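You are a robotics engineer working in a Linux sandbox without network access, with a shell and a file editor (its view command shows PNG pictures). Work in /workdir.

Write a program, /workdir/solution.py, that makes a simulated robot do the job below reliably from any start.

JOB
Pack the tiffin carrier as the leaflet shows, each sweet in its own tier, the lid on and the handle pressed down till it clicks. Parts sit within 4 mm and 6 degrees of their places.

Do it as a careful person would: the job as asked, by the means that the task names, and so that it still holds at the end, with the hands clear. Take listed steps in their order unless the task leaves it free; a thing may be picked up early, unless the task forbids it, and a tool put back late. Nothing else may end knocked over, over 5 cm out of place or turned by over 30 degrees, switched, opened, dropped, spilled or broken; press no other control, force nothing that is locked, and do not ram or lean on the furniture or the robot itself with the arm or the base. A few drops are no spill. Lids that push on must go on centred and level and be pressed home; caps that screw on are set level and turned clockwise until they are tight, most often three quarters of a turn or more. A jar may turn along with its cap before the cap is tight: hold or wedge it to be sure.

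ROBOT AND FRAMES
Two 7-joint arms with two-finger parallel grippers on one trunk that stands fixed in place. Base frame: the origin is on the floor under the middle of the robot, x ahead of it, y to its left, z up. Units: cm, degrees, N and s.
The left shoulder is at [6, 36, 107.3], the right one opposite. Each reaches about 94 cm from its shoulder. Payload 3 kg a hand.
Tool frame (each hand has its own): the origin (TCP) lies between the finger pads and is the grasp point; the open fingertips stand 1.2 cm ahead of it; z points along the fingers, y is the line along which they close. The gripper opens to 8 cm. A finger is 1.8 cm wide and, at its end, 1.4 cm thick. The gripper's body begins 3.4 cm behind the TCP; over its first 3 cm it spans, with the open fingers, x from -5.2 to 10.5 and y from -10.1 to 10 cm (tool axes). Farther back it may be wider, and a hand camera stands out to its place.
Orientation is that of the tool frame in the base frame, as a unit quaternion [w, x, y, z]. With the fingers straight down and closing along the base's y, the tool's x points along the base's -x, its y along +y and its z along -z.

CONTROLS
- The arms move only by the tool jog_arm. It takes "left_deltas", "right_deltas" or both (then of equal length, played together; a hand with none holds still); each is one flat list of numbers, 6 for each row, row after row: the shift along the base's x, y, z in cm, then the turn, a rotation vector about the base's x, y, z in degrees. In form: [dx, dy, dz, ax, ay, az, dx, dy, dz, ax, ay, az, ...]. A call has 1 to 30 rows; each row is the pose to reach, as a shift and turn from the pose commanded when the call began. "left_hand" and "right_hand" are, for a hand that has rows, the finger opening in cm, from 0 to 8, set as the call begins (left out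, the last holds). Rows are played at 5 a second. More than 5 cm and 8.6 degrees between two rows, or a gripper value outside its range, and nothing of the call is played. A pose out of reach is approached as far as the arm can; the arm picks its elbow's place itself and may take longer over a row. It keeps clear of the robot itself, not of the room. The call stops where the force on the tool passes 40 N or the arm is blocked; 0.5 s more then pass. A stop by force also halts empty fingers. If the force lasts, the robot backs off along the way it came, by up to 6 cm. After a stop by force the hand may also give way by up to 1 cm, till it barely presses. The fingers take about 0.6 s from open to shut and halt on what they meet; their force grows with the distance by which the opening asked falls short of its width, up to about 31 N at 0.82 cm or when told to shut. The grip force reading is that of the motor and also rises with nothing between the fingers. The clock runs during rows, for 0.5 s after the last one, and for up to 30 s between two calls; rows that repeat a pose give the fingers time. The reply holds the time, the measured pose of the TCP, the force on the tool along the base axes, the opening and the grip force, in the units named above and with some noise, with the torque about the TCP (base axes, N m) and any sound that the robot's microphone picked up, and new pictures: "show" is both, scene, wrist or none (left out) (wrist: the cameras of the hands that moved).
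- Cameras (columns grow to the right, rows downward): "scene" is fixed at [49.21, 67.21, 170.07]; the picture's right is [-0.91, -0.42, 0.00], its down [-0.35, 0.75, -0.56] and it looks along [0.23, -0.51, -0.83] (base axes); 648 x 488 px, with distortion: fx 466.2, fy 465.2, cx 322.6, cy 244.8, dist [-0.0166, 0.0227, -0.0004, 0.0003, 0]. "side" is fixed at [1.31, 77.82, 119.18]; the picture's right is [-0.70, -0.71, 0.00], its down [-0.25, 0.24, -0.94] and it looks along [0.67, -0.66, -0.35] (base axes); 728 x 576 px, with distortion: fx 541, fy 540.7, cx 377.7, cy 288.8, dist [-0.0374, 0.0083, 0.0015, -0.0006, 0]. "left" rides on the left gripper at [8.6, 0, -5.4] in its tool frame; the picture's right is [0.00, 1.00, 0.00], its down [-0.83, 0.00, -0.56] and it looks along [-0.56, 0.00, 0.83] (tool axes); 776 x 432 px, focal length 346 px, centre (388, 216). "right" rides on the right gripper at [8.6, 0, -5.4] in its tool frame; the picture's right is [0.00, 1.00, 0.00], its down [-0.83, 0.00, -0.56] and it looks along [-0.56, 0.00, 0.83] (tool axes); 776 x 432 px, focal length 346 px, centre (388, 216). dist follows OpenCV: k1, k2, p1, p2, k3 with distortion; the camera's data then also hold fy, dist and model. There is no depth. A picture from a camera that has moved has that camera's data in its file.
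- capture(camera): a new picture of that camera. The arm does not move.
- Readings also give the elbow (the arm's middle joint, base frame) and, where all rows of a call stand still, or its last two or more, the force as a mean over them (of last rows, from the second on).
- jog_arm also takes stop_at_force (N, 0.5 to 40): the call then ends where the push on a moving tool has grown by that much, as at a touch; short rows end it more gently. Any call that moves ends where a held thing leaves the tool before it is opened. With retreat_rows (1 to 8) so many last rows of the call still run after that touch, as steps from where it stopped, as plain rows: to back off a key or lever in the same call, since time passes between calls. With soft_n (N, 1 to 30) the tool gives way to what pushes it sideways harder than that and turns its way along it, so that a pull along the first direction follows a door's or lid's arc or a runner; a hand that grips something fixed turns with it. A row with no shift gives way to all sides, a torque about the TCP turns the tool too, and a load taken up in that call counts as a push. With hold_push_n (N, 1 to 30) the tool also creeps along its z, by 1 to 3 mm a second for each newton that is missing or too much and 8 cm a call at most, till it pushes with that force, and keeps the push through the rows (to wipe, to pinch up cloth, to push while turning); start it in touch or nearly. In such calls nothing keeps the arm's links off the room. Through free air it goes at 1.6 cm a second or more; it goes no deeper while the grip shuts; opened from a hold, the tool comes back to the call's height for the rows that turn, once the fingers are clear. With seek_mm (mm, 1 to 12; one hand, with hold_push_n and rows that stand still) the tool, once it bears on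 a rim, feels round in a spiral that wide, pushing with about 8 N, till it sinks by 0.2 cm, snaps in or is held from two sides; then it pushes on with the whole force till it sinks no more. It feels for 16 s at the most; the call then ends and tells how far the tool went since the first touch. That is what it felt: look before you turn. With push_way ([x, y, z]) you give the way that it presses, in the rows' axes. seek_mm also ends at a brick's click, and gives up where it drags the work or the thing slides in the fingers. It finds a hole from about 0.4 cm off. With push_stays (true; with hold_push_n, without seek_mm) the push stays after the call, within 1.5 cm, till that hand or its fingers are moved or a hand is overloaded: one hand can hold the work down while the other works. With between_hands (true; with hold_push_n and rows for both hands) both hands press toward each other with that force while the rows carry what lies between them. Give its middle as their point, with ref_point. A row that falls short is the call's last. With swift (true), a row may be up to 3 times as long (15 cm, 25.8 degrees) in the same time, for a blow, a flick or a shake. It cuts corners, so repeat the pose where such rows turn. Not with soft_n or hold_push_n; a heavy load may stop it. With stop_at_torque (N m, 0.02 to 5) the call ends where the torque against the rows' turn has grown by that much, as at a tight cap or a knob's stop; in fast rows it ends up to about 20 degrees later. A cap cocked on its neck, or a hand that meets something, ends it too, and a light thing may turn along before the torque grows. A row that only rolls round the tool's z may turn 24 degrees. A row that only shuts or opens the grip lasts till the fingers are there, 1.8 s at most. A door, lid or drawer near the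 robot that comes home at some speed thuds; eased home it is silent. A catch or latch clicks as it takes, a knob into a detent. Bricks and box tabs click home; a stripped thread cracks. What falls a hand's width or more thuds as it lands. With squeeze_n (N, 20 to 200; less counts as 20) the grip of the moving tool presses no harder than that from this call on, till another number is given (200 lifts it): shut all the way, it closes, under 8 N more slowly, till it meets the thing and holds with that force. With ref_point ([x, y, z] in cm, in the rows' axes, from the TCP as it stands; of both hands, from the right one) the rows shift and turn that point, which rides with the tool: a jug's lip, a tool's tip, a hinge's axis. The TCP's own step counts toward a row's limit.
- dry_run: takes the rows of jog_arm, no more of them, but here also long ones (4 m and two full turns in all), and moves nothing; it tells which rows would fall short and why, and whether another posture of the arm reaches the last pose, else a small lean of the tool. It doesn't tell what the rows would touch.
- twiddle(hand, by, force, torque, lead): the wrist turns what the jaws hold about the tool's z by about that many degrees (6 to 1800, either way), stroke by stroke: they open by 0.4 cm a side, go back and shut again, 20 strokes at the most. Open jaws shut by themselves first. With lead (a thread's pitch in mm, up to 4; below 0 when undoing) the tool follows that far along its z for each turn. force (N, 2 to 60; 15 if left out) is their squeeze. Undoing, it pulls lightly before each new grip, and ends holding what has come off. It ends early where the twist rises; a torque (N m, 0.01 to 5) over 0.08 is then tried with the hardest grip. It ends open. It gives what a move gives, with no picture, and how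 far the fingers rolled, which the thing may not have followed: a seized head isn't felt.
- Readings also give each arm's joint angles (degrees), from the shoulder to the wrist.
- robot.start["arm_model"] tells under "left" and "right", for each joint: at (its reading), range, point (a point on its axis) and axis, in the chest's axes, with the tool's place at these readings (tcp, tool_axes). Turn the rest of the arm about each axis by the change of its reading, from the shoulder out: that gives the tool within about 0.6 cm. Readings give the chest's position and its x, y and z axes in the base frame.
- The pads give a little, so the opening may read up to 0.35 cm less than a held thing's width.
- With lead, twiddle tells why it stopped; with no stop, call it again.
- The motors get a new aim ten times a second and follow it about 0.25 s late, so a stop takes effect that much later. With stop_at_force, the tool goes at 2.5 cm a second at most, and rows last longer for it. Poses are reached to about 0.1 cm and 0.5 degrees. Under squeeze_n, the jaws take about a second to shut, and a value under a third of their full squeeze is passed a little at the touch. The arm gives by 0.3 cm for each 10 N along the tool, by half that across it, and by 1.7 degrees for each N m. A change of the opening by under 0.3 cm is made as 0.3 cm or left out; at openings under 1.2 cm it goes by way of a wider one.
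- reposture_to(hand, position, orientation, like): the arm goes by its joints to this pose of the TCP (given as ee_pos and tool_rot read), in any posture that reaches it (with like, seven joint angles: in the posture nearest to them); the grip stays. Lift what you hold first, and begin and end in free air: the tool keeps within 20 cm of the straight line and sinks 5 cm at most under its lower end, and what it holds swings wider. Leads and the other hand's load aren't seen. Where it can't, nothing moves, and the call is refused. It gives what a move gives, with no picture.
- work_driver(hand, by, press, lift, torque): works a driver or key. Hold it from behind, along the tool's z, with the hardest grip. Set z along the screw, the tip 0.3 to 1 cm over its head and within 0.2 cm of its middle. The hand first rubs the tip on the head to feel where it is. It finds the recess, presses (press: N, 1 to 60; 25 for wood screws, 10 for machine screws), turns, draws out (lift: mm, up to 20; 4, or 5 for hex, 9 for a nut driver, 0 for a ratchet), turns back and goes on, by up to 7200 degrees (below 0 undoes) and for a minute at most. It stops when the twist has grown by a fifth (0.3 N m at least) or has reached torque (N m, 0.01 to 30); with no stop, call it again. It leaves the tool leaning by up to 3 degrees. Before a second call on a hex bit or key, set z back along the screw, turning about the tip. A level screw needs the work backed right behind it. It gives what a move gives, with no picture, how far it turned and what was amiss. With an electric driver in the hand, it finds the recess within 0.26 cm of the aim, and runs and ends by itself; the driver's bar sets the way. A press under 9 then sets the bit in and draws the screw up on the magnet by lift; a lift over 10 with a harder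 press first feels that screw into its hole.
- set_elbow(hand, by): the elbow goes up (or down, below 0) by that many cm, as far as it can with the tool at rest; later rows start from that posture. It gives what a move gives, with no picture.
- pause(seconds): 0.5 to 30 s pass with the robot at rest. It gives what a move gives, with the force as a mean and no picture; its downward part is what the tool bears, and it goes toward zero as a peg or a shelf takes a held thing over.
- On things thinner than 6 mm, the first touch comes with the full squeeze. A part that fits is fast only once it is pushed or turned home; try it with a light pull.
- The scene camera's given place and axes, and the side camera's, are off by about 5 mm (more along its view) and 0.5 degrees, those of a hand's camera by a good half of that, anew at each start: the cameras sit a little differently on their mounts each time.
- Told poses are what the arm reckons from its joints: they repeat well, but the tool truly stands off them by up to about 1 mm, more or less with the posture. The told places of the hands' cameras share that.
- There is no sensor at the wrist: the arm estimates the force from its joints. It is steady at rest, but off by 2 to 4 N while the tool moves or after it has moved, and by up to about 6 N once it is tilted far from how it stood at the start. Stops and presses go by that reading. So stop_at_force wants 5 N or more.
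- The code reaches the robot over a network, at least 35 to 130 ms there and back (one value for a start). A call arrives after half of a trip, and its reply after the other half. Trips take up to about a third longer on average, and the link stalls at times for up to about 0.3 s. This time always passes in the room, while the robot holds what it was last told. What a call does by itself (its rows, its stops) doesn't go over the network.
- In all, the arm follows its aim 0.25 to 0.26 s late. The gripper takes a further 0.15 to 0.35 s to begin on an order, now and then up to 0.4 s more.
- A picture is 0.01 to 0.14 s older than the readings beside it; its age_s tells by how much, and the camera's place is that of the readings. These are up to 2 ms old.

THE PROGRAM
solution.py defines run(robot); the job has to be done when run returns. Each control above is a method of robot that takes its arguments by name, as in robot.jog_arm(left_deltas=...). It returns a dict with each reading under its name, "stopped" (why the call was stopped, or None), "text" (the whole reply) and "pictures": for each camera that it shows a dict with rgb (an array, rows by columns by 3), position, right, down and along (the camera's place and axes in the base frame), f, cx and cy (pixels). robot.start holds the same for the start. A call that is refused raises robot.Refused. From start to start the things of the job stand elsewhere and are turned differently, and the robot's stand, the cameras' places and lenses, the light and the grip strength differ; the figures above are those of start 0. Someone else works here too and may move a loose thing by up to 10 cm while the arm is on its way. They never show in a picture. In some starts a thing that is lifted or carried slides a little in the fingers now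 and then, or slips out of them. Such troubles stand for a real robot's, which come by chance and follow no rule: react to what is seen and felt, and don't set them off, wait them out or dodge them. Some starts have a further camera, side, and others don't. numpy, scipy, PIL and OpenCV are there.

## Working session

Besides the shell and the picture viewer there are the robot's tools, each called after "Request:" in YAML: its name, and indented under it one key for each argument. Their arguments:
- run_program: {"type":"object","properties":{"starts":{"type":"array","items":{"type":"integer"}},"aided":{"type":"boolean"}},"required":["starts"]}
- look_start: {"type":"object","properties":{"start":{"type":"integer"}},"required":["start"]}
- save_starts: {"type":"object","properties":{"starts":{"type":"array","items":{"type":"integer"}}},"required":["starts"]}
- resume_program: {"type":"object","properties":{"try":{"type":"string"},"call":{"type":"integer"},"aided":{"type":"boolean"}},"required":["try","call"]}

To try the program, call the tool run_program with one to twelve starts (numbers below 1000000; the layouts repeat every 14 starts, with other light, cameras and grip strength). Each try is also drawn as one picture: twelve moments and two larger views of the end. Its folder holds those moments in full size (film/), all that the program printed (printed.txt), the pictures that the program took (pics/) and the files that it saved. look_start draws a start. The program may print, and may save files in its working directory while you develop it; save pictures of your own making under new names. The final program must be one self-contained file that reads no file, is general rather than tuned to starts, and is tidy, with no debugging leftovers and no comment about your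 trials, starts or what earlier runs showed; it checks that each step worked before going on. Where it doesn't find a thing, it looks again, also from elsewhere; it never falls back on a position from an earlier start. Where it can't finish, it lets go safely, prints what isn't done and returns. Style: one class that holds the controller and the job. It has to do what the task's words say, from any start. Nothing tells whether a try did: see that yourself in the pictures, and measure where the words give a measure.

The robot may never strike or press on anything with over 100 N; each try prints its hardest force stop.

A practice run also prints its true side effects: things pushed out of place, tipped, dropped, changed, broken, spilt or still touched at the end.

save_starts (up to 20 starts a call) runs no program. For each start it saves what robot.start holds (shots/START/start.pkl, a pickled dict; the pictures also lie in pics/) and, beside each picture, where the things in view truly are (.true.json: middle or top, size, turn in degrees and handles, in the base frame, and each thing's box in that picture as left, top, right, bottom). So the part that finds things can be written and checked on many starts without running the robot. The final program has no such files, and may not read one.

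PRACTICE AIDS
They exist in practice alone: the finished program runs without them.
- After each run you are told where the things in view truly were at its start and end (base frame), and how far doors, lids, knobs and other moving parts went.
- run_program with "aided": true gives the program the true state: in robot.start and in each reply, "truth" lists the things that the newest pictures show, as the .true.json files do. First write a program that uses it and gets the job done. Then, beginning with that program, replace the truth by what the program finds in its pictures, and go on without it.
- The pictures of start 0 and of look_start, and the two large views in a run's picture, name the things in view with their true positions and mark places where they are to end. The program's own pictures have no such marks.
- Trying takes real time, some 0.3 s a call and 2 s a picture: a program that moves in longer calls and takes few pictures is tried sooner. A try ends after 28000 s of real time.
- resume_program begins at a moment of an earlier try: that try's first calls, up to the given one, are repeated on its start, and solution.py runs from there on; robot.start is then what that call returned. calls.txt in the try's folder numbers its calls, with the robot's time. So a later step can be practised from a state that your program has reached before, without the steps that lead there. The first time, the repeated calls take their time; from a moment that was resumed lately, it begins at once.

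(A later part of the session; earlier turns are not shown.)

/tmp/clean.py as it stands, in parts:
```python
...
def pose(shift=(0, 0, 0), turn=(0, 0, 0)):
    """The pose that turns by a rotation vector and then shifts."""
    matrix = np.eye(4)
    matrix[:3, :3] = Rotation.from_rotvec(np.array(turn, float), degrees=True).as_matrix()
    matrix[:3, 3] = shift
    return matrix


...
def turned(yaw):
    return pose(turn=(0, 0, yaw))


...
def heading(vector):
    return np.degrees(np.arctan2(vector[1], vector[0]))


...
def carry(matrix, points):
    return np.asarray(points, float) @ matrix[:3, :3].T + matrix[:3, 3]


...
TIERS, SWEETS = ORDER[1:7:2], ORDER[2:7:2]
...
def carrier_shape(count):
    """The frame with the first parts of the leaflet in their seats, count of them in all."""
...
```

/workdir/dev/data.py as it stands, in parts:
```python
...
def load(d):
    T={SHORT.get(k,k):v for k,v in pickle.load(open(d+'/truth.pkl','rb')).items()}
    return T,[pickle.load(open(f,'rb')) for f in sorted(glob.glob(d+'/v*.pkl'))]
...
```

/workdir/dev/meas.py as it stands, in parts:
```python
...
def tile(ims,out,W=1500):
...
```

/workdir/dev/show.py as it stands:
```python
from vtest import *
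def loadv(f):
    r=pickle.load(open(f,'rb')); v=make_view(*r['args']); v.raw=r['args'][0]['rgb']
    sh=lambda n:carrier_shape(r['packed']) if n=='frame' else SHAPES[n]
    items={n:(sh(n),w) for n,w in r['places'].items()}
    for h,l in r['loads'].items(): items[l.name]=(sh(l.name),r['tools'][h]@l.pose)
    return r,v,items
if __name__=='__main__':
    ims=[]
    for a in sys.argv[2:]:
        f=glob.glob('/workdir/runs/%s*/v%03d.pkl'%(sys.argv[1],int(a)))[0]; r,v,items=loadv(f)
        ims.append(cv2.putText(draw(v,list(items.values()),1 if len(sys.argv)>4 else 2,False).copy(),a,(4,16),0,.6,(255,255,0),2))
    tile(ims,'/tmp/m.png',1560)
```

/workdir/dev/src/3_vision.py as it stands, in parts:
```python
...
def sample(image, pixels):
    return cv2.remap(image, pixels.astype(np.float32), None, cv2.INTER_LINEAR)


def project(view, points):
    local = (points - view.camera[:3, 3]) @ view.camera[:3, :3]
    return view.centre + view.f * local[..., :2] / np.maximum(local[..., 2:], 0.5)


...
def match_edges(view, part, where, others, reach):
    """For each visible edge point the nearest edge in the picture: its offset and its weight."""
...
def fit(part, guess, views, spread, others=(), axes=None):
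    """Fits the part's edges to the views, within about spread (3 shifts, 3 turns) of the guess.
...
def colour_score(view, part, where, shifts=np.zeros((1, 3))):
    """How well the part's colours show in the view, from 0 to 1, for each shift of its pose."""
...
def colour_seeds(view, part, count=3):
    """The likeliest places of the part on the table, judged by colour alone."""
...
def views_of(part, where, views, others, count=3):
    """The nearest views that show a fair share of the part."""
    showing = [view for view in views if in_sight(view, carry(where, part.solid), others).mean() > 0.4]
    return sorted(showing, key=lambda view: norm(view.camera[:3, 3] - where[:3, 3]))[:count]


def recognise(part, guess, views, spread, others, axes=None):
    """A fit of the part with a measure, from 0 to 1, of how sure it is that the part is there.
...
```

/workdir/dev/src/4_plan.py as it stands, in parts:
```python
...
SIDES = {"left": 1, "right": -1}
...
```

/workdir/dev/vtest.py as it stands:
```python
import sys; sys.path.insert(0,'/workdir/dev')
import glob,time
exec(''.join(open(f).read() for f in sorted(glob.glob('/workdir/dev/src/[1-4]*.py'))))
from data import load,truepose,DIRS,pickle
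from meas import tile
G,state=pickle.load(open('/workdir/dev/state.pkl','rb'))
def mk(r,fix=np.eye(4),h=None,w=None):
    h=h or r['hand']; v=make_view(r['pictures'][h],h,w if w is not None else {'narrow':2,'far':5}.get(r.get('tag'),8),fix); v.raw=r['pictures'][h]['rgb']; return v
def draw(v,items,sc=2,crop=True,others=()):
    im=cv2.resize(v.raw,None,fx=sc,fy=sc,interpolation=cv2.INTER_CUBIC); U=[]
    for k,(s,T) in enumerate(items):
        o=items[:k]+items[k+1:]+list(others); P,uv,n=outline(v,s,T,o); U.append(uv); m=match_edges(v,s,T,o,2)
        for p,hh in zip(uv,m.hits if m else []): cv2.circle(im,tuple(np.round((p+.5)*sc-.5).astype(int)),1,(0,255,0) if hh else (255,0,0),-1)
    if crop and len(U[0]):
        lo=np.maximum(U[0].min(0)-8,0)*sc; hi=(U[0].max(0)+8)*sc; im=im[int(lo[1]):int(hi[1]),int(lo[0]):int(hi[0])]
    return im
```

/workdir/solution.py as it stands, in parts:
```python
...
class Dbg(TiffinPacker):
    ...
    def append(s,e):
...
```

View /workdir/runs/013_start5/film.png

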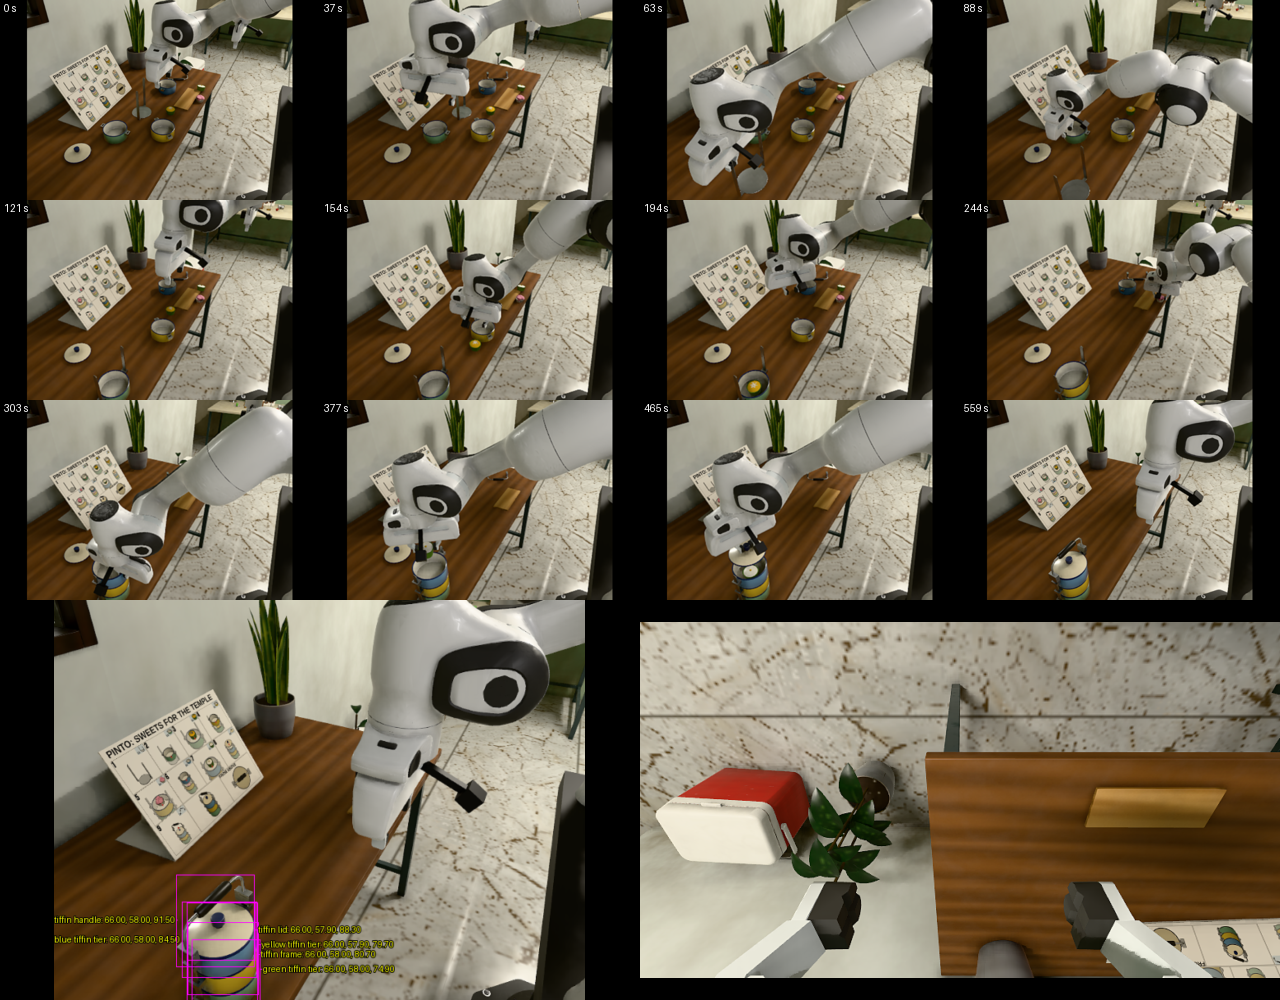

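```bash
cd /workdir/runs && sed -n 26,60p 013_start5/log.txt | cut -c1-170; echo; sed -n 126,137p 013_start2/log.txt | cut -c1-170; for s in 3 4 5 6 7 8; do echo == $s; grep -E 'SEAT|load' 013_start$s/log.txt | grep -E 'cake|custard' | cut -c1-150; done
```

```text
  obs c72 frame err[-0.01  0.09  0.05] yaw0.3 tilt0.0/0  
  SEAT c72 green tier sup 0.95 n187 [-0.   -0.02 -0.02] [-0.1  0.  -0. ] err[-0.09  0.09  0.  ] yaw0.3 tilt0.2/0 true [0.1  0.   0.35]
PICK c76 palm cake left cost 1.0 lean 0 yaw 307.5 slant 0 from [67.91  6.77 71.95] to [65.99 57.9  72.92]
  obs c80 palm cake err[ 0.06 -0.05 -0.05] yaw0.0 tilt0.3/0  MISS ['coconut custard']
  obs c82 palm cake err[ 0.02 -0.08 -0.06] yaw0.0 tilt0.0/0  
   c84 t134 l [67.91, 6.53, 74.85] F [0.4, 1.1, 1.0] w None 6.59 0.1  
   c85 t136 l [67.92, 6.53, 74.85] F [0.8, 0.9, 1.4] w 4.45 4.46 2.7  
  load c86 palm cake sup 0.80/0.78 n46 d [ 0.08  0.04 -0.07] [-0.4 -2.1 -0. ] err[ 0.14 -0.11 -0.03] yaw0.0 tilt2.2/0
  load c88 palm cake sup 0.78/0.79 n46 d [ 0.02  0.03 -0.02] [ 0. -0.  0.] err[ 0.04 -0.16 -0.03] yaw0.0 tilt0.2/0
   c90 t142 l [66.95, 32.29, 98.01] F [0.4, -1.8, -0.5] w None 4.46 2.6 stopped in row 10 (left hand): the held thing 
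TROUBLE c90 the palm cake slipped out of the fingers
   c91 t143 l [56.04, 31.97, 109.95] F [0.3, 2.0, -1.3] w 8.0 7.97 0.1  thud
  obs c94 palm cake err[0.   0.03 0.05] yaw0.0 tilt0.0/0 MOVED ['palm cake 3.7'] 
PICK c94 palm cake left cost 2.1 lean 0 yaw 277.5 slant 0 from [63.2  32.43 72.  ] to [66.   57.97 72.92]
  obs c98 palm cake err[-0.02 -0.1  -0.04] yaw0.0 tilt0.3/0  
  obs c100 palm cake err[ 0.02 -0.1  -0.04] yaw0.0 tilt0.2/0  
   c102 t158 l [63.23, 32.25, 74.85] F [-0.6, -0.8, 0.8] w None 6.58 0.0  
   c103 t159 l [63.25, 32.26, 74.85] F [-0.3, -0.7, 1.2] w 4.45 4.35 3.9 stopped in row 3 (left hand): the held thing  
  load c104 palm cake sup 0.67/0.76 n46 d [-0.79 -0.03  0.47] [ 2.7 -6.8  0.2] err[-0.01 -0.98 -0.56] yaw0.0 tilt7.1/0
  load c106 palm cake sup 0.78/0.80 n45 d [ 0.05  0.04 -0.02] [-0.3 -0.3 -0.2] err[ 0.02 -0.01 -0.09] yaw0.0 tilt0.5/0
  load c111 palm cake sup 0.73/0.71 n45 d [-0.06  0.04 -0.03] [-0.2 -0.2 -0.2] err[-0.05  0.05 -0.04] yaw0.0 tilt0.6/0
  obs c111 frame err[0.07 0.1  0.05] yaw0.4 tilt0.0/0  
  load c116 palm cake sup 0.76/0.89 n47 d [-0.12 -0.03  0.21] [ 1.4 -1.   0.3] err[ 0.07  0.22 -0.19] yaw0.0 tilt1.5/0
  obs c116 frame err[0.09 0.04 0.05] yaw-0.1 tilt0.0/0  
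   c119 t177 l [65.94, 57.92, 75.98] F [1.2, 0.6, 0.1] w None 4.35 4.2  
  lowered [-0.    0.03  0.  ]
   c120 t179 l [65.94, 57.92, 75.99] F [1.2, 0.6, 0.5] w 5.3 5.26 0.1  
   c122 t182 l [65.91, 57.98, 98.05] F [1.0, 0.8, 0.9] w 8.0 7.95 0.1  
  obs c123 frame err[0.08 0.09 0.05] yaw0.4 tilt0.0/0  
  SEAT c123 palm cake sup 0.96 n57 [-0.01  0.03 -0.11] [ 0.4 -0.1  0. ] err[ 0.08  0.17 -0.14] yaw0.0 tilt0.4/0 true [ 0.  -0.1  1. ]
PICK c127 yellow tier left cost 0.3 lean 0 yaw 180 slant 0 from [64.16 23.39 71.94] to [66.07 57.96 77.12]
  obs c131 yellow tier err[ 0.09 -0.07 -0.08] yaw-0.3 tilt0.1/0  
  obs c133 yellow tier err[ 0.09 -0.06 -0.07] yaw-0.3 tilt0.3/0  
   c135 t200 l [67.37, 27.69, 75.96] F [-1.5, -0.6, 1.1] w None 3.01 0.0  
   c136 t202 l [67.37, 27.69, 75.98] F [-0.5, 1.0, 0.5] w 0.0 0.42 37.0  

  obs c283 coconut custard err[-0.06  0.21 -0.17] yaw0.0 tilt0.4/0 MOVED ['coconut custard 2.3'] 
PICK c283 coconut custard left cost 1.1 lean 0 yaw 322.5 slant 0 from [65.25 -9.1  71.78] to [82.42 25.11 82.52]
  obs c287 coconut custard err[ 0.16  0.26 -0.04] yaw0.0 tilt0.4/0  
  obs c289 coconut custard err[ 0.14  0.26 -0.04] yaw0.0 tilt0.2/0  
   c291 t399 l [65.54, -9.01, 74.73] F [1.5, -0.5, 0.0] w None 6.6 0.0  
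   c292 t401 l [65.53, -9.02, 74.73] F [1.7, -0.4, 0.0] w 4.45 4.46 2.5 stopped in row 5 (left hand): the held thing  
  load c293 coconut custard sup 0.75/0.80 n48 d [-0.07  0.08  0.01] [-0.4 -0.5 -0. ] err[ 0.15  0.1  -0.23] yaw0.0 tilt0.6/0
  load c295 coconut custard sup 0.74/0.82 n50 d [-0.85  0.2   0.67] [ 0.3 -4.  -0. ] err[ 0.89 -0.41 -0.86] yaw0.0 tilt4.2/0
   c296 t403 l [65.5, -8.97, 80.67] F [1.6, -1.0, -1.2] w None 4.46 2.1 stopped in row 2 (left hand): the held thing  
TROUBLE c296 the coconut custard slipped out of the fingers
   c298 t407 l [55.95, 31.98, 109.97] F [1.5, -1.5, 1.2] w 8.0 7.96 0.0  thud, thud
  obs c301 coconut custard UNSEEN  MISS ['coconut custard']
== 3
  load c105 palm cake sup 0.66/0.83 n48 d [-0.85  0.05  0.87] [ -1.  -13.5  -0.3] err[-0.25  0.82 -0.39] yaw0.0 tilt20.4/14
  load c107 palm cake sup 0.81/0.87 n45 d [ 0.26  0.02 -0.23] [ 1.5 -3.9  0.6] err[ 0.04 -0.51  0.67] yaw0.0 tilt11.1/14
  load c112 palm cake sup 0.78/0.85 n47 d [-0.2  -0.05  0.28] [-1.4  3.7 -0.4] err[-0.32 -0.37  0.41] yaw0.0 tilt7.6/15
  load c133 palm cake sup 0.79/0.79 n48 d [-0.02  0.02 -0.15] [-0.2 -2.7 -0. ] err[ 0.03 -0.15  0.09] yaw0.0 tilt2.6/0
  load c135 palm cake sup 0.87/0.83 n46 d [-0.01  0.01 -0.02] [ 0.2 -0.5  0. ] err[-0.04 -0.14 -0.01] yaw0.0 tilt0.7/0
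  load c140 palm cake sup 0.70/0.81 n48 d [-0.15  0.01  0.16] [ 0.4 -0.3  0. ] err[-0.22 -0.21 -0.1 ] yaw0.0 tilt1.1/0
  load c145 palm cake sup 0.78/0.78 n46 d [-0.01 -0.01 -0.04] [ 0.1 -0.2  0. ] err[-0.17 -0.21 -0.09] yaw0.0 tilt1.3/0
  SEAT c153 palm cake sup 0.98 n56 [-0.11  0.16 -0.07] [-0.1  0.1  0. ] err[-0.1  -0.07 -0.1 ] yaw0.0 tilt0.1/0 true [0.2 0.1 1. ]
  load c198 cotton cake sup 0.83/0.84 n30 d [-0.11  0.07  0.03] [-0.4  0.7 -0. ] err[0.03 0.2  0.08] yaw0.0 tilt5.8/0
  load c200 cotton cake sup 0.87/0.81 n30 d [-0.01  0.06  0.01] [-0.3  0.  -0. ] err[-0.08  0.14  0.15] yaw0.0 tilt6.1/0
  load c205 cotton cake sup 0.81/0.85 n32 d [-0.01  0.04 -0.01] [-0.3 -0.3 -0. ] err[0.12 0.14 0.17] yaw0.0 tilt6.5/1
  load c210 cotton cake sup 0.85/0.91 n33 d [-0.11  0.18  0.36] [-0.1 14.1 -0.4] err[ 0.13  0.43 -0.13] yaw0.0 tilt10.6/0
  SEAT c216 cotton cake sup 0.93 n40 [ 0.14 -0.23  0.17] [ 0.3 -0.3 -0. ] err[0.04 0.11 0.14] yaw0.0 tilt0.5/0 true [ 0.  -0.4  5.8]
  load c264 coconut custard sup 0.43/0.75 n40 d [-0.69  0.25  0.72] [ 3.4 -7.7  0.3] err[-0.29 -1.12 -0.64] yaw0.0 tilt8.0/0
  load c266 coconut custard sup 0.71/0.84 n51 d [ 0.73 -0.04 -0.01] [-0.4  5.3  0.1] err[0.18 0.58 0.68] yaw0.0 tilt5.7/0
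  load c271 coconut custard sup 0.86/0.73 n51 d [-0.02  0.01 -0.03] [-0.1 -0.1  0. ] err[-0.29  0.46  0.67] yaw0.0 tilt5.5/1
  load c274 coconut custard sup 0.82/0.86 n51 d [-0.    0.02  0.02] [-0.1  0.1  0. ] err[-0.32  0.47  0.7 ] yaw0.0 tilt5.6/1
  SEAT c282 coconut custard sup 0.98 n57 [-0.18 -0.65 -0.11] [ 0.4  0.1 -0. ] err[ 0.05 -0.02 -0.04] yaw0.0 tilt0.4/0 true [ 0.5 -0.5 10.5]
== 4
  load c89 palm cake sup 0.71/0.72 n48 d [ 0.25  0.   -0.08] [ 0.  -2.2  0. ] err[0.03 0.07 0.15] yaw0.0 tilt2.2/0
  load c91 palm cake sup 0.75/0.78 n48 d [ 0.05 -0.01 -0.04] [ 0.   0.2 -0. ] err[-0.04  0.08  0.12] yaw0.0 tilt0.2/0
  load c96 palm cake sup 0.64/0.78 n46 d [-0.26  0.1   0.17] [ 1.5 -1.2  0.2] err[-0.25  0.32 -0.01] yaw0.0 tilt2.1/0
  load c100 palm cake sup 0.80/0.76 n46 d [ 0.04  0.02 -0.04] [-0.5 -0.4 -0. ] err[-0.36  0.25 -0.  ] yaw0.0 tilt1.8/0
  SEAT c108 palm cake sup 0.96 n56 [ 0.27 -0.26 -0.11] [ 0.3  0.3 -0. ] err[-0.06  0.08 -0.14] yaw0.0 tilt0.4/0 true [ 0.2 -0.3  1. ]
  load c156 cotton cake sup 0.90/0.80 n30 d [-0.07  0.01  0.03] [-0.3 -0.5  0. ] err[-0.08 -0.11 -0.04] yaw0.0 tilt1.0/0
  load c158 cotton cake sup 0.87/0.83 n30 d [-0.05  0.01  0.01] [-0.3 -0.5 -0. ] err[-0.1  -0.15  0.02] yaw0.0 tilt1.0/0
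  load c163 cotton cake sup 0.97/0.90 n30 d [-0.02 -0.    0.06] [-0.3 -0.5  0. ] err[-0.13 -0.06 -0.01] yaw0.0 tilt1.0/0
  load c167 cotton cake sup 0.97/0.93 n30 d [-0.03  0.    0.03] [-0.2 -0.8 -0. ] err[-0.1  -0.06 -0.07] yaw0.0 tilt1.3/0
  SEAT c175 cotton cake sup 1.00 n40 [-0.05 -0.04  0.06] [ 0.2 -0.2  0. ] err[-0.12 -0.14  0.13] yaw0.0 tilt0.2/0 true [-0.1  0.1  5.7]
  load c251 coconut custard sup 0.70/0.76 n46 d [-0.55 -0.04  0.5 ] [-0.4 -1.7 -0. ] err[ 0.57 -0.08 -0.4 ] yaw0.0 tilt2.2/0
  load c253 coconut custard sup 0.79/0.80 n47 d [-0.16  0.02  0.11] [ 0.1 -0.9 -0.1] err[0.15 0.   0.07] yaw0.0 tilt1.4/0
  load c258 coconut custard sup 0.83/0.83 n48 d [-0.05  0.05  0.1 ] [-0.  -0.7 -0.2] err[ 0.07  0.22 -0.08] yaw0.0 tilt2.2/0
  load c262 coconut custard sup 0.79/0.81 n48 d [-0.06  0.01  0.03] [ 0.2 -0.2 -0. ] err[ 0.07  0.25 -0.11] yaw0.0 tilt2.5/0
  SEAT c270 coconut custard sup 0.98 n57 [-0.35  0.09  0.05] [-0.2 -0.  -0. ] err[-0.08 -0.01  0.12] yaw0.0 tilt0.2/0 true [-0.4 -0.1 10.5]
== 5
  load c86 palm cake sup 0.80/0.78 n46 d [ 0.08  0.04 -0.07] [-0.4 -2.1 -0. ] err[ 0.14 -0.11 -0.03] yaw0.0 tilt2.2/0
  load c88 palm cake sup 0.78/0.79 n46 d [ 0.02  0.03 -0.02] [ 0. -0.  0.] err[ 0.04 -0.16 -0.03] yaw0.0 tilt0.2/0
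  load c104 palm cake sup 0.67/0.76 n46 d [-0.79 -0.03  0.47] [ 2.7 -6.8  0.2] err[-0.01 -0.98 -0.56] yaw0.0 tilt7.1/0
  load c106 palm cake sup 0.78/0.80 n45 d [ 0.05  0.04 -0.02] [-0.3 -0.3 -0.2] err[ 0.02 -0.01 -0.09] yaw0.0 tilt0.5/0
  load c111 palm cake sup 0.73/0.71 n45 d [-0.06  0.04 -0.03] [-0.2 -0.2 -0.2] err[-0.05  0.05 -0.04] yaw0.0 tilt0.6/0
  load c116 palm cake sup 0.76/0.89 n47 d [-0.12 -0.03  0.21] [ 1.4 -1.   0.3] err[ 0.07  0.22 -0.19] yaw0.0 tilt1.5/0
  SEAT c123 palm cake sup 0.96 n57 [-0.01  0.03 -0.11] [ 0.4 -0.1  0. ] err[ 0.08  0.17 -0.14] yaw0.0 tilt0.4/0 true [ 0.  -0.1  1. ]
  load c168 cotton cake sup 0.77/0.88 n34 d [-1.66 -0.32  0.73] [-1.8 -0.4  0.1] err[-0.12 -1.38 -0.81] yaw0.0 tilt3.0/0
  load c170 cotton cake sup 0.82/0.82 n34 d [-0.06 -0.    0.02] [-0.2 -0.1  0. ] err[-0.07  0.22 -0.02] yaw0.0 tilt2.2/0
  load c176 cotton cake sup 0.76/0.87 n31 d [0.72 0.12 0.15] [-0.1 -7.  -1.1] err[-0.43  0.76 -0.16] yaw0.0 tilt4.8/0
  load c179 cotton cake sup 0.81/0.81 n31 d [ 0.1  -0.    0.03] [ 0.  -0.3  0. ] err[-0.46  0.73 -0.14] yaw0.0 tilt5.4/0
  SEAT c185 cotton cake sup 0.95 n40 [-0.05 -0.88  0.14] [ 1.  -0.1 -0. ] err[-0.12  0.03  0.21] yaw0.0 tilt1.1/0 true [ 0.6 -1.   5.7]
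  load c230 coconut custard sup 0.69/0.77 n47 d [-0.43  0.24  0.41] [ 0.1 -4.9  0.2] err[-0.18  0.69 -0.53] yaw0.0 tilt18.9/15
  load c232 coconut custard sup 0.83/0.83 n48 d [-0.09  0.01  0.1 ] [ 0.1 -1.3  0. ] err[-0.03  0.24 -0.28] yaw0.0 tilt15.4/15
  load c237 coconut custard sup 0.83/0.85 n48 d [-0.09  0.01  0.03] [ 0.2 -1.   0.1] err[-0.02  0.37 -0.34] yaw0.0 tilt16.6/15
  load c258 coconut custard sup 0.73/0.73 n44 d [-0.12 -0.02  0.04] [ 0.3 -0.   0. ] err[ 0.23 -0.1  -0.22] yaw0.0 tilt0.3/0
  load c260 coconut custard sup 0.66/0.88 n48 d [-0.77  0.07  0.61] [-0.1 -4.4 -0.1] err[ 0.95 -0.32 -0.71] yaw0.0 tilt4.4/0
  load c265 coconut custard sup 0.85/0.83 n48 d [-0.07  0.01  0.07] [ 0.  -0.6 -0. ] err[ 0.7  -0.75 -0.83] yaw0.0 tilt5.1/0
  load c270 coconut custard sup 0.83/0.83 n48 d [-0.01  0.02  0.06] [-0.  -0.1 -0.1] err[ 0.73 -0.77 -0.84] yaw0.0 tilt4.9/1
  SEAT c278 coconut custard sup 1.00 n57 [-0.85  0.28 -0.1 ] [-0.2 -0.5 -0. ] err[ 0.08 -0.05 -0.03] yaw0.0 tilt0.5/0 true [-0.6  0.7 10.5]
== 6
  load c125 palm cake sup 0.85/0.80 n46 d [-0.05  0.    0.03] [-0.  -2.7 -0. ] err[ 0.14 -0.1  -0.07] yaw0.0 tilt2.8/0
  load c127 palm cake sup 0.75/0.91 n47 d [-0.34  0.1   0.25] [ 0.4 -2.   0. ] err[ 0.42 -0.26 -0.25] yaw0.0 tilt2.0/0
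  load c132 palm cake sup 0.81/0.85 n47 d [-0.02 -0.03  0.  ] [0.2 0.3 0.1] err[-0.23 -0.39 -0.2 ] yaw0.0 tilt2.0/0
  load c137 palm cake sup 0.88/0.88 n49 d [-0.04  0.01  0.04] [-0.9 -1.2 -0.1] err[-0.29 -0.45 -0.25] yaw0.0 tilt3.6/1
  SEAT c144 palm cake sup 1.00 n56 [-0.3   0.14 -0.18] [-0.  -0.1 -0. ] err[-0.04 -0.12 -0.21] yaw0.0 tilt0.1/0 true [0.1 0.4 1. ]
  load c191 cotton cake sup 0.88/0.93 n30 d [-0.38  0.07  0.17] [ 1.5 -3.7 -0. ] err[ 0.38 -0.14 -0.32] yaw0.0 tilt4.4/0
  load c193 cotton cake sup 0.94/0.93 n31 d [-0.02  0.01 -0.01] [ 0.  -0.4 -0. ] err[-0.08  0.01 -0.07] yaw0.0 tilt3.5/0
  load c198 cotton cake sup 0.97/0.90 n30 d [ 0.01 -0.02  0.05] [ 0.2 -0.4  0. ] err[-0.1   0.01 -0.1 ] yaw0.0 tilt3.8/1
  load c203 cotton cake sup 0.93/0.97 n30 d [ 0.03 -0.01  0.05] [ 0.1 -0.5  0. ] err[-0.01  0.05 -0.19] yaw0.0 tilt3.4/0
  SEAT c211 cotton cake sup 0.95 n40 [ 0.07 -0.01 -0.04] [-0.1  0.4  0. ] err[-0.01 -0.03  0.03] yaw0.0 tilt0.4/0 true [0.1 0.  5.7]
  load c259 coconut custard sup 0.69/0.81 n48 d [-0.6   0.09  0.56] [-0.2 -2.8 -0. ] err[ 0.73  0.17 -0.54] yaw0.0 tilt3.1/0
  load c261 coconut custard sup 0.79/0.79 n48 d [-0.06 -0.    0.02] [ 0.  -0.4  0. ] err[0.16 0.03 0.03] yaw0.0 tilt0.6/0
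  load c266 coconut custard sup 0.83/0.83 n48 d [ 0.   -0.05 -0.03] [ 0.1 -0.1  0.2] err[ 0.04 -0.04  0.02] yaw0.0 tilt0.5/0
  load c271 coconut custard sup 0.85/0.85 n48 d [-0.03  0.05  0.04] [-0.1 -0.1 -0.2] err[ 0.09 -0.12  0.06] yaw0.0 tilt0.6/0
  SEAT c279 coconut custard sup 0.95 n57 [-0.13  0.08 -0.03] [-0.2 -0.   0. ] err[0.06 0.01 0.04] yaw0.0 tilt0.2/0 true [ 0.   0.2 10.5]
== 7
  load c95 palm cake sup 0.72/0.74 n46 d [-0.02 -0.03 -0.07] [ 0.1 -2.8  0. ] err[ 0.01 -0.14 -0.01] yaw0.0 tilt2.8/0
  load c97 palm cake sup 0.67/0.72 n46 d [-0.04  0.    0.03] [-0.2 -0.5 -0. ] err[-0.   -0.15 -0.04] yaw0.0 tilt0.5/0
  load c103 palm cake sup 0.80/0.80 n46 d [ 0.07  0.01 -0.03] [-0.5 -0.3 -0. ] err[-0.01  0.12  0.01] yaw0.0 tilt0.9/0
  load c108 palm cake sup 0.74/0.70 n46 d [0.03 0.02 0.01] [-0.5  0.1 -0. ] err[ 0.    0.08 -0.01] yaw0.0 tilt1.4/0
  SEAT c116 palm cake sup 1.00 n56 [-0.06  0.11 -0.09] [ 0.4 -0.1 -0. ] err[-0.06  0.03 -0.12] yaw0.0 tilt0.4/0 true [ 0.  -0.1  1. ]
  load c164 cotton cake sup 0.90/0.81 n30 d [-0.04 -0.   -0.06] [0.7 0.3 0. ] err[-0.01 -0.03  0.09] yaw0.0 tilt2.2/0
  load c166 cotton cake sup 0.87/0.78 n30 d [ 0.   -0.   -0.03] [0.6 0.4 0. ] err[-0.04 -0.01  0.08] yaw0.0 tilt2.1/0
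  load c171 cotton cake sup 0.87/0.81 n31 d [0.13 0.01 0.06] [ 0.6 -0.3  0. ] err[-0.08  0.07  0.11] yaw0.0 tilt3.1/0
  load c176 cotton cake sup 0.87/0.84 n31 d [-0.03 -0.01 -0.04] [0.5 0.3 0. ] err[-0.11  0.01  0.08] yaw0.0 tilt2.8/0
  SEAT c184 cotton cake sup 1.00 n40 [ 0.   -0.2   0.11] [ 0.   0.3 -0. ] err[-0.04 -0.04  0.18] yaw0.0 tilt0.3/0 true [ 0.2 -0.1  5.7]
  load c233 coconut custard sup 0.63/0.69 n42 d [-1.3   0.06  0.94] [-0.5 -5.8 -0. ] err[ 0.61 -1.3  -0.92] yaw0.0 tilt6.0/0
  load c235 coconut custard sup 0.84/0.84 n50 d [ 0.28 -0.05 -0.18] [0.5 0.5 0.4] err[-0.14  0.25  0.28] yaw0.0 tilt0.7/0
  load c241 coconut custard sup 0.84/0.81 n49 d [0.26 0.02 0.28] [ 0.5  2.  -0.1] err[-0.43  0.45  0.53] yaw0.0 tilt2.8/0
  load c246 coconut custard sup 0.84/0.81 n49 d [ 0.   -0.   -0.07] [0.3 0.1 0. ] err[-0.4   0.49  0.53] yaw0.0 tilt2.8/0
  SEAT c254 coconut custard sup 0.96 n57 [ 0.13 -0.67 -0.16] [0.1 0.3 0. ] err[ 0.   -0.1  -0.09] yaw0.0 tilt0.3/0 true [ 0.3 -0.5 10.5]
== 8
  load c85 palm cake sup 0.85/0.80 n46 d [ 0.12 -0.02 -0.09] [ 0.2 -1.8  0. ] err[-0.   -0.04  0.16] yaw0.0 tilt1.9/0
  load c87 palm cake sup 0.78/0.78 n46 d [ 0.03 -0.02 -0.03] [-0.  -0.2 -0. ] err[ 0.04 -0.03  0.16] yaw0.0 tilt0.3/0
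  load c92 palm cake sup 0.80/0.74 n46 d [ 0.08 -0.01 -0.02] [ 0.3 -0.2  0. ] err[0.01 0.04 0.16] yaw0.0 tilt0.2/0
  load c95 palm cake sup 0.77/0.72 n48 d [-0.12 -0.04  0.08] [-0.1 -0.6 -0.1] err[0.12 0.13 0.06] yaw0.0 tilt0.6/0
  SEAT c103 palm cake sup 0.96 n56 [ 0.01  0.05 -0.1 ] [-0.1 -0.4  0. ] err[ 0.09  0.06 -0.13] yaw0.0 tilt0.4/0 true [-0.1 -0.1  1. ]
  load c150 cotton cake sup 0.94/0.97 n31 d [-0.17 -0.01  0.15] [-0.3  0.1 -0. ] err[-0.13  0.   -0.18] yaw0.0 tilt3.6/15
  load c152 cotton cake sup 0.93/0.97 n30 d [-0.08 -0.01  0.09] [-0.3 -0.4 -0. ] err[-0.17  0.01 -0.12] yaw0.0 tilt4.2/15
  load c158 cotton cake sup 0.70/0.73 n30 d [-0.05 -0.01  0.03] [-0.2 -0.4 -0. ] err[-0.18  0.16 -0.19] yaw0.0 tilt4.2/15
  load c163 cotton cake sup 0.73/0.77 n30 d [-0.04 -0.02  0.04] [-0.1 -0.6  0. ] err[-0.11  0.12 -0.23] yaw0.0 tilt4.8/15
  SEAT c169 cotton cake sup 0.95 n40 [0.29 0.05 0.08] [ 0.1 -0.1 -0. ] err[-0.05  0.02  0.15] yaw0.0 tilt0.1/0 true [ 0.3 -0.2  5.7]
  load c216 coconut custard sup 0.67/0.68 n46 d [-0.17 -0.02  0.11] [ 0.1 -0.1  0. ] err[ 0.3  -0.02 -0.2 ] yaw0.0 tilt0.3/0
  load c218 coconut custard sup 0.69/0.79 n48 d [-0.61  0.09  0.56] [-0.  -3.6 -0.1] err[ 0.86  0.09 -0.59] yaw0.0 tilt3.7/0
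  load c223 coconut custard sup 0.81/0.81 n48 d [ 0.02 -0.01  0.02] [ 0.1 -0.7  0.1] err[-0.01  0.84 -0.6 ] yaw0.0 tilt4.1/0
  load c245 coconut custard sup 0.80/0.83 n46 d [ 0.07 -0.01 -0.09] [-0.5 -1.6 -0. ] err[-0.03 -0.01  0.13] yaw0.0 tilt1.5/0
  load c247 coconut custard sup 0.73/0.79 n48 d [ 0.04 -0.01 -0.1 ] [ 0.7 -0.5  0. ] err[-0.07  0.    0.23] yaw0.0 tilt0.7/0
  load c253 coconut custard sup 0.67/0.72 n46 d [-0.   -0.01  0.09] [-0.5  0.6 -0. ] err[0.03 0.02 0.12] yaw0.0 tilt0.2/0
  load c257 coconut custard sup 0.74/0.77 n46 d [-0.05 -0.01 -0.05] [-0.3  0.1 -0. ] err[-0.02 -0.04  0.18] yaw0.0 tilt0.1/0
  SEAT c263 coconut custard sup 0.98 n56 [0.05 0.07 0.03] [-0.2 -0.2 -0. ] err[-0.08 -0.08  0.1 ] yaw0.0 tilt0.3/0 true [ 0.1  0.  10.5]
```

```bash
cd /workdir/dev && cat > slides.py <<'E'
from show import *
np.set_printoptions(precision=2,suppress=True)
for d in sorted(glob.glob('/workdir/runs/%s_*'%sys.argv[1])):
    last={}
    for f in sorted(glob.glob(d+'/v*.pkl')):
        r=pickle.load(open(f,'rb'))
        for h in SIDES:
            l=r['loads'].get(h)
            if not l: last.pop(h,None); continue
            t=r['truth'].get(l.name)
            if not t or r['args'][1]!=h: continue
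            T=r['tools'][h]; p=carry(inv(T),t['centre']); cur=(l.name,p,t['tilt'],(t['yaw']-heading(T[:,0]))%360,f[-7:-4])
            if h in last and last[h][0]==l.name:
                o=last[h]; dy=(cur[3]-o[3]+180)%360-180
                if norm(p-o[1])>0.22 or (l.name!='handle' and (abs(cur[2]-o[2])>2.5 or abs(dy)>2.5)): print(d[-8:],l.name,o[4],cur[4],'d',p-o[1],'tilt',o[2],cur[2],'dyaw %.1f'%dy)
            last[h]=cur
E
OMP_NUM_THREADS=1 python3 slides.py 013; cd ../runs; grep -h 'load' 013*/log.txt | grep -v -E 'cake|custard' | awk '{split($0,a,"sup "); split(a[2],b,"/"); if (b[1]<0.62) print}' | cut -c1-150; grep -h UNSEEN 013_start[3-8]/log.txt | cut -c1-100 | head -30; grep -h 'lowered' 013*/log.txt | awk '{print $NF}' | tr '\n' ' '
```

```text
3_start2 green tier 066 071 d [-0.1  -0.06  0.57] tilt 0 1 dyaw 0.6
3_start3 coconut custard 264 266 d [-0.05  0.01  0.59] tilt 0 0 dyaw 0.0
3_start5 blue tier 200 206 d [ 0.06 -0.11 -0.01] tilt 20 1 dyaw -3.4
3_start6 green tier 066 071 d [0.   0.02 0.1 ] tilt 19 1 dyaw -1.7
3_start6 blue tier 227 232 d [-0.03 -0.04  0.07] tilt 19 0 dyaw 3.3
3_start7 blue tier 199 205 d [0.04 0.04 0.02] tilt 19 0 dyaw -2.3
3_start7 coconut custard 235 241 d [-0.04  0.04  0.51] tilt 0 0 dyaw -10.9
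3_start8 blue tier 184 190 d [0.05 0.06 0.01] tilt 9 0 dyaw 0.2
  load c225 blue tier sup 0.44/0.46 n85 d [ 0.08  0.05 -0.14] [1.1 0.2 0.8] err[-0.02  0.07 -0.07] yaw-1.1 tilt1.2/1
  load c230 blue tier sup 0.57/0.67 n87 d [0.04 0.24 0.02] [ 0.6  0.1 -0.2] err[ 0.09  0.23 -0.06] yaw-0.8 tilt0.6/1
  load c224 blue tier sup 0.55/0.67 n61 d [-0.09  0.12  0.06] [0.7 1.6 0. ] err[-0.1  -0.01  0.1 ] yaw68.8 tilt1.7/2
  obs c32 frame UNSEEN  
  obs c112 frame UNSEEN  
  obs c33 frame UNSEEN  
  obs c331 handle UNSEEN  MISS ['handle']
  obs c340 handle UNSEEN  MISS ['handle']
  obs c349 handle UNSEEN  MISS ['handle']
  obs c358 handle UNSEEN  MISS ['handle']
  obs c367 handle UNSEEN  MISS ['handle']
  obs c34 frame UNSEEN  
  obs c237 frame UNSEEN  
  obs c300 frame UNSEEN  
  obs c305 frame UNSEEN  
  obs c32 frame UNSEEN  
  obs c49 green tier UNSEEN  MISS ['green tier']
  obs c71 frame UNSEEN  
  obs c32 frame UNSEEN  
  obs c80 palm cake UNSEEN  MISS ['palm cake', 'coconut custard']
  obs c307 frame UNSEEN  
  obs c368 frame UNSEEN  
  obs c33 frame UNSEEN  
  obs c223 frame UNSEEN  
-0.11] 0.02] ] -0.05] 0.14] -0.12] ] 0.04] 0.02] 0.31] 0.13] 0.08] 0.06] 0.09] 0.25] ] 0.23] -0.09] 0.05] 0.16] 0.04] -0.01] 0.19] 0.08] -0.08] -0.12] -0.07] ] -0.04] 0.06] -0.15] 0.15] 0.06] -0.15] -0.19] 0.12] -0.04] 0.03] -0.06] 0.09] -0.06] 0.16] -0.06] 0.15] ] 0.22] -0.04] -0.04] 0.11] -0.02] 0.06] -0.02] 0.18] -0.03] -0.17] 0.17] 0.14] 0.04] 0.02] 0.16] 0.07] 0.14] 0.04] 0.08] 0.15] -0.03] 0.17] 
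```

```bash
cd /workdir/dev && ls ../runs/013_start1/*.pkl | head -8; cat > /tmp/a.py <<'E'
import sys; sys.path.insert(0,'/workdir/dev')
from show import *
np.set_printoptions(precision=2,suppress=True)
fs=sorted(glob.glob('/workdir/runs/013_start1/v*.pkl'))[:6]; ims=[]
p=carrier_shape(1)
for f in fs:
    r,v,items=loadv(f); t=r['truth'].get('frame')
    if not t: continue
    T=pose((*t['centre'][:2],72),(0,0,t['yaw']))
    fo=recognise(p,T,[v],(0.8,0.8,0.02,0.05,0.05,3),[])
    pts=carry(T,p.probes[0][1]); tt=sample(v.tones,project(v,pts)[None])[0]
    print(f[-8:],'sure %.2f sup %.2f n%d'%(fo.sure,fo.support,fo.seen),'col',colour_score(v,p,T),np.percentile(tt,[20,50,80],axis=0).T.ravel(),[(round(float(s[0]),2),s[1][:2,3]) for s in colour_seeds(v,p)])
    ims.append(draw(v,[(p,fo.pose)],1,False))
tile(ims,'/tmp/m.png',1560)
E
OMP_NUM_THREADS=1 python3 /tmp/a.py
```

```text
../runs/013_start1/v002.pkl
../runs/013_start1/v004.pkl
../runs/013_start1/v006.pkl
../runs/013_start1/v008.pkl
../runs/013_start1/v011.pkl
../runs/013_start1/v014.pkl
../runs/013_start1/v016.pkl
../runs/013_start1/v018.pkl
v002.pkl sure 0.86 sup 0.86 n178 col [0.95] [ 0.65  0.69  0.71 -0.08 -0.08 -0.08 -0.    0.    0.01] [(0.99, array([89., -9.])), (0.98, array([88., 28.])), (0.98, array([66., 43.]))]
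v004.pkl sure 0.84 sup 0.84 n163 col [0.98] [ 0.08  0.13  0.15 -0.07 -0.07 -0.06  0.09  0.1   0.12] [(0.99, array([89., 34.])), (0.98, array([89., -3.])), (0.98, array([71., 10.]))]
v006.pkl sure 0.92 sup 0.92 n177 col [0.85] [ 0.26  0.44  0.49 -0.07 -0.06  0.11  0.07  0.08  0.26] [(0.99, array([86., 36.])), (0.99, array([87.,  2.])), (0.97, array([65., 50.]))]
v008.pkl sure 0.94 sup 0.94 n102 col [0.85] [ 0.29  0.43  0.49 -0.09 -0.08 -0.07  0.    0.01  0.02] [(0.98, array([64., 47.])), (0.98, array([86., 30.])), (0.95, array([101.,   9.]))]
v011.pkl sure 0.94 sup 0.94 n166 col [0.85] [ 0.56  0.63  0.85 -0.09 -0.07 -0.03 -0.03 -0.01  0.  ] [(1.0, array([ 87., -12.])), (0.98, array([86., 23.])), (0.96, array([63., 40.]))]
v014.pkl sure 0.97 sup 0.97 n96 col [0.79] [ 0.    0.34  0.43 -0.05 -0.05  0.    0.    0.04  0.06] [(0.99, array([89., -7.])), (0.95, array([102.,   5.])), (0.91, array([ 98., -53.]))]
```

View /tmp/m.png

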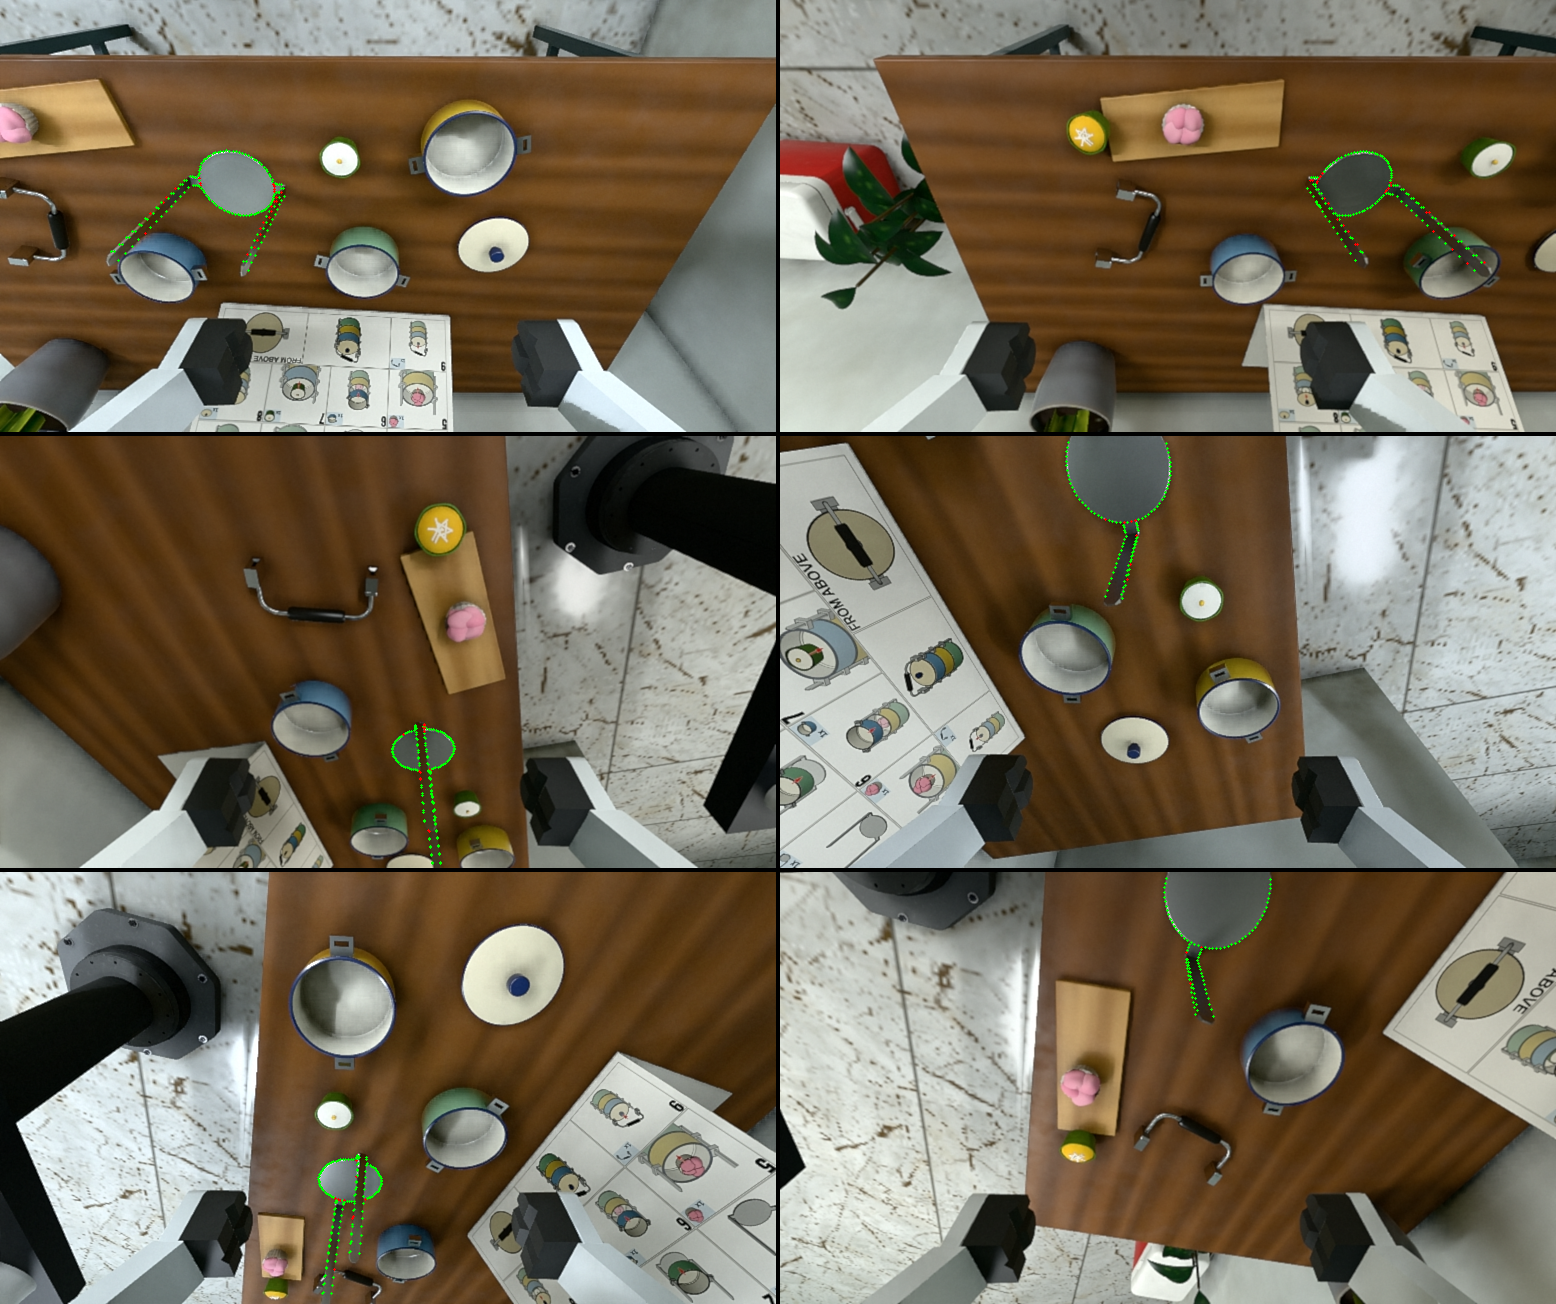

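```bash
cd /workdir/dev && cat > /tmp/a.py <<'E'
import sys; sys.path.insert(0,'/workdir/dev')
from show import *
np.set_printoptions(precision=2,suppress=True,linewidth=200)
res={}
fs=sorted(glob.glob('/workdir/runs/013_start[2-8]/v*.pkl'))
for f in fs[::2]:
    r,v,items=loadv(f)
    for n in TIERS+['frame']:
        if n not in items or n not in r['truth']: continue
        p,w=items[n]; o=[x for m,x in items.items() if m!=n]; held=n in [l.name for l in r['loads'].values()]
        if abs((heading(w[:,0])-r['truth'][n]['yaw']+90)%180-90)>5 or norm(carry(w,(0,0,2.6))[:2]-r['truth'][n]['centre'][:2])>0.6: continue
        if not held and not views_of(p,w,[v],o): continue
        hub={tuple(x) for x in p.hub.round(4)}
        marks=np.array([x for x in p.edges if np.hypot(*x[:2])>5.65])
        q=Record(**{**vars(p),'edges':marks})
        for dy in (0,40):
            fo=fit(p,w@turned(dy),[v],(.3,.3,.2,1.5,1.5,3),o); m=match_edges(v,q,fo.pose,o,2)
            res.setdefault((n=='frame',held,dy),[]).append((fo.support,m.hits.mean() if m else -1,len(m.hits) if m else 0))
for k,a in sorted(res.items()):
    a=np.array(a); b=a[a[:,2]>=10]; print(k,len(a),len(b),'sup',np.percentile(a[:,0],[0,5,50,95,100]),'marks',np.percentile(b[:,1],[0,5,50,95,100]),'n',np.percentile(a[:,2],[0,5,50]))
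E
OMP_NUM_THREADS=1 python3 /tmp/a.py; cd ../runs; grep -h ' w 4.45' 013*/log.txt | awk '{for(i=1;i<=NF;i++) if($i=="w") print $(i+2),$(i+3)}' | tr '\n' ';'; echo;  grep -h ' w None 4.[3-5]' 013*/log.txt | awk '{for(i=1;i<=NF;i++) if($i=="w") print $(i+2),$(i+3)}' | tr '\n' ';'
```

```text
(False, False, 0) 164 162 sup [0.46 0.71 0.88 0.98 0.99] marks [0.35 0.73 0.88 1.   1.  ] n [ 0. 30. 60.]
(False, False, 40) 164 163 sup [0.42 0.53 0.66 0.76 0.88] marks [0.   0.02 0.15 0.3  0.5 ] n [ 0. 30. 60.]
(False, True, 0) 32 30 sup [0.57 0.72 0.85 0.92 0.95] marks [0.59 0.68 0.93 1.   1.  ] n [ 8.  10.1 17. ]
(False, True, 40) 32 14 sup [0.3  0.45 0.7  0.87 0.92] marks [0.   0.   0.08 0.4  0.46] n [0. 0. 0.]
(True, False, 0) 175 172 sup [0.51 0.59 0.85 0.95 0.97] marks [0.28 0.47 0.78 0.94 1.  ] n [ 0.  34.7 94. ]
(True, False, 40) 175 174 sup [0.36 0.42 0.56 0.71 0.77] marks [0.02 0.05 0.16 0.34 0.53] n [ 9.  43.7 95. ]
(True, True, 0) 6 6 sup [0.91 0.92 0.94 0.96 0.96] marks [0.87 0.88 0.93 0.98 0.99] n [73.  73.5 75. ]
(True, True, 40) 6 6 sup [0.42 0.44 0.53 0.58 0.58] marks [0.03 0.04 0.09 0.22 0.23] n [60.  60.5 73. ]
4.46 2.2;4.49 1.6;4.46 1.9;4.46 2.5;4.48 3.2;4.45 2.0;4.48 4.1;3.81 13.7;4.43 1.4;4.46 2.7;4.37 3.3;4.46 2.7;4.35 3.9;4.35 4.1;4.46 2.0;4.35 2.9;4.48 3.3;4.46 3.3;4.45 2.8;4.45 2.8;4.49 3.2;3.89 14.0;4.45 2.1;4.49 3.1;4.49 3.2;4.49 3.3;
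4.46 2.4;4.49 2.1;4.46 2.3;4.46 2.1;4.45 2.0;4.45 2.5;4.48 4.1;4.48 1.5;4.48 0.0;4.48 0.0;4.43 1.6;4.46 2.8;4.4 2.6;4.5 0.1;4.46 2.6;4.35 4.2;4.35 3.6;4.46 2.4;4.35 2.9;4.46 0.0;4.5 0.0;4.5 0.0;4.48 3.8;4.46 3.3;4.45 2.0;4.5 0.0;4.48 0.0;4.45 3.8;4.49 3.1;4.49 2.0;4.49 0.0;4.49 0.1;4.49 0.0;4.45 2.6;4.49 2.9;4.49 3.7;4.49 3.1;4.49 0.1;4.49 0.0;
```

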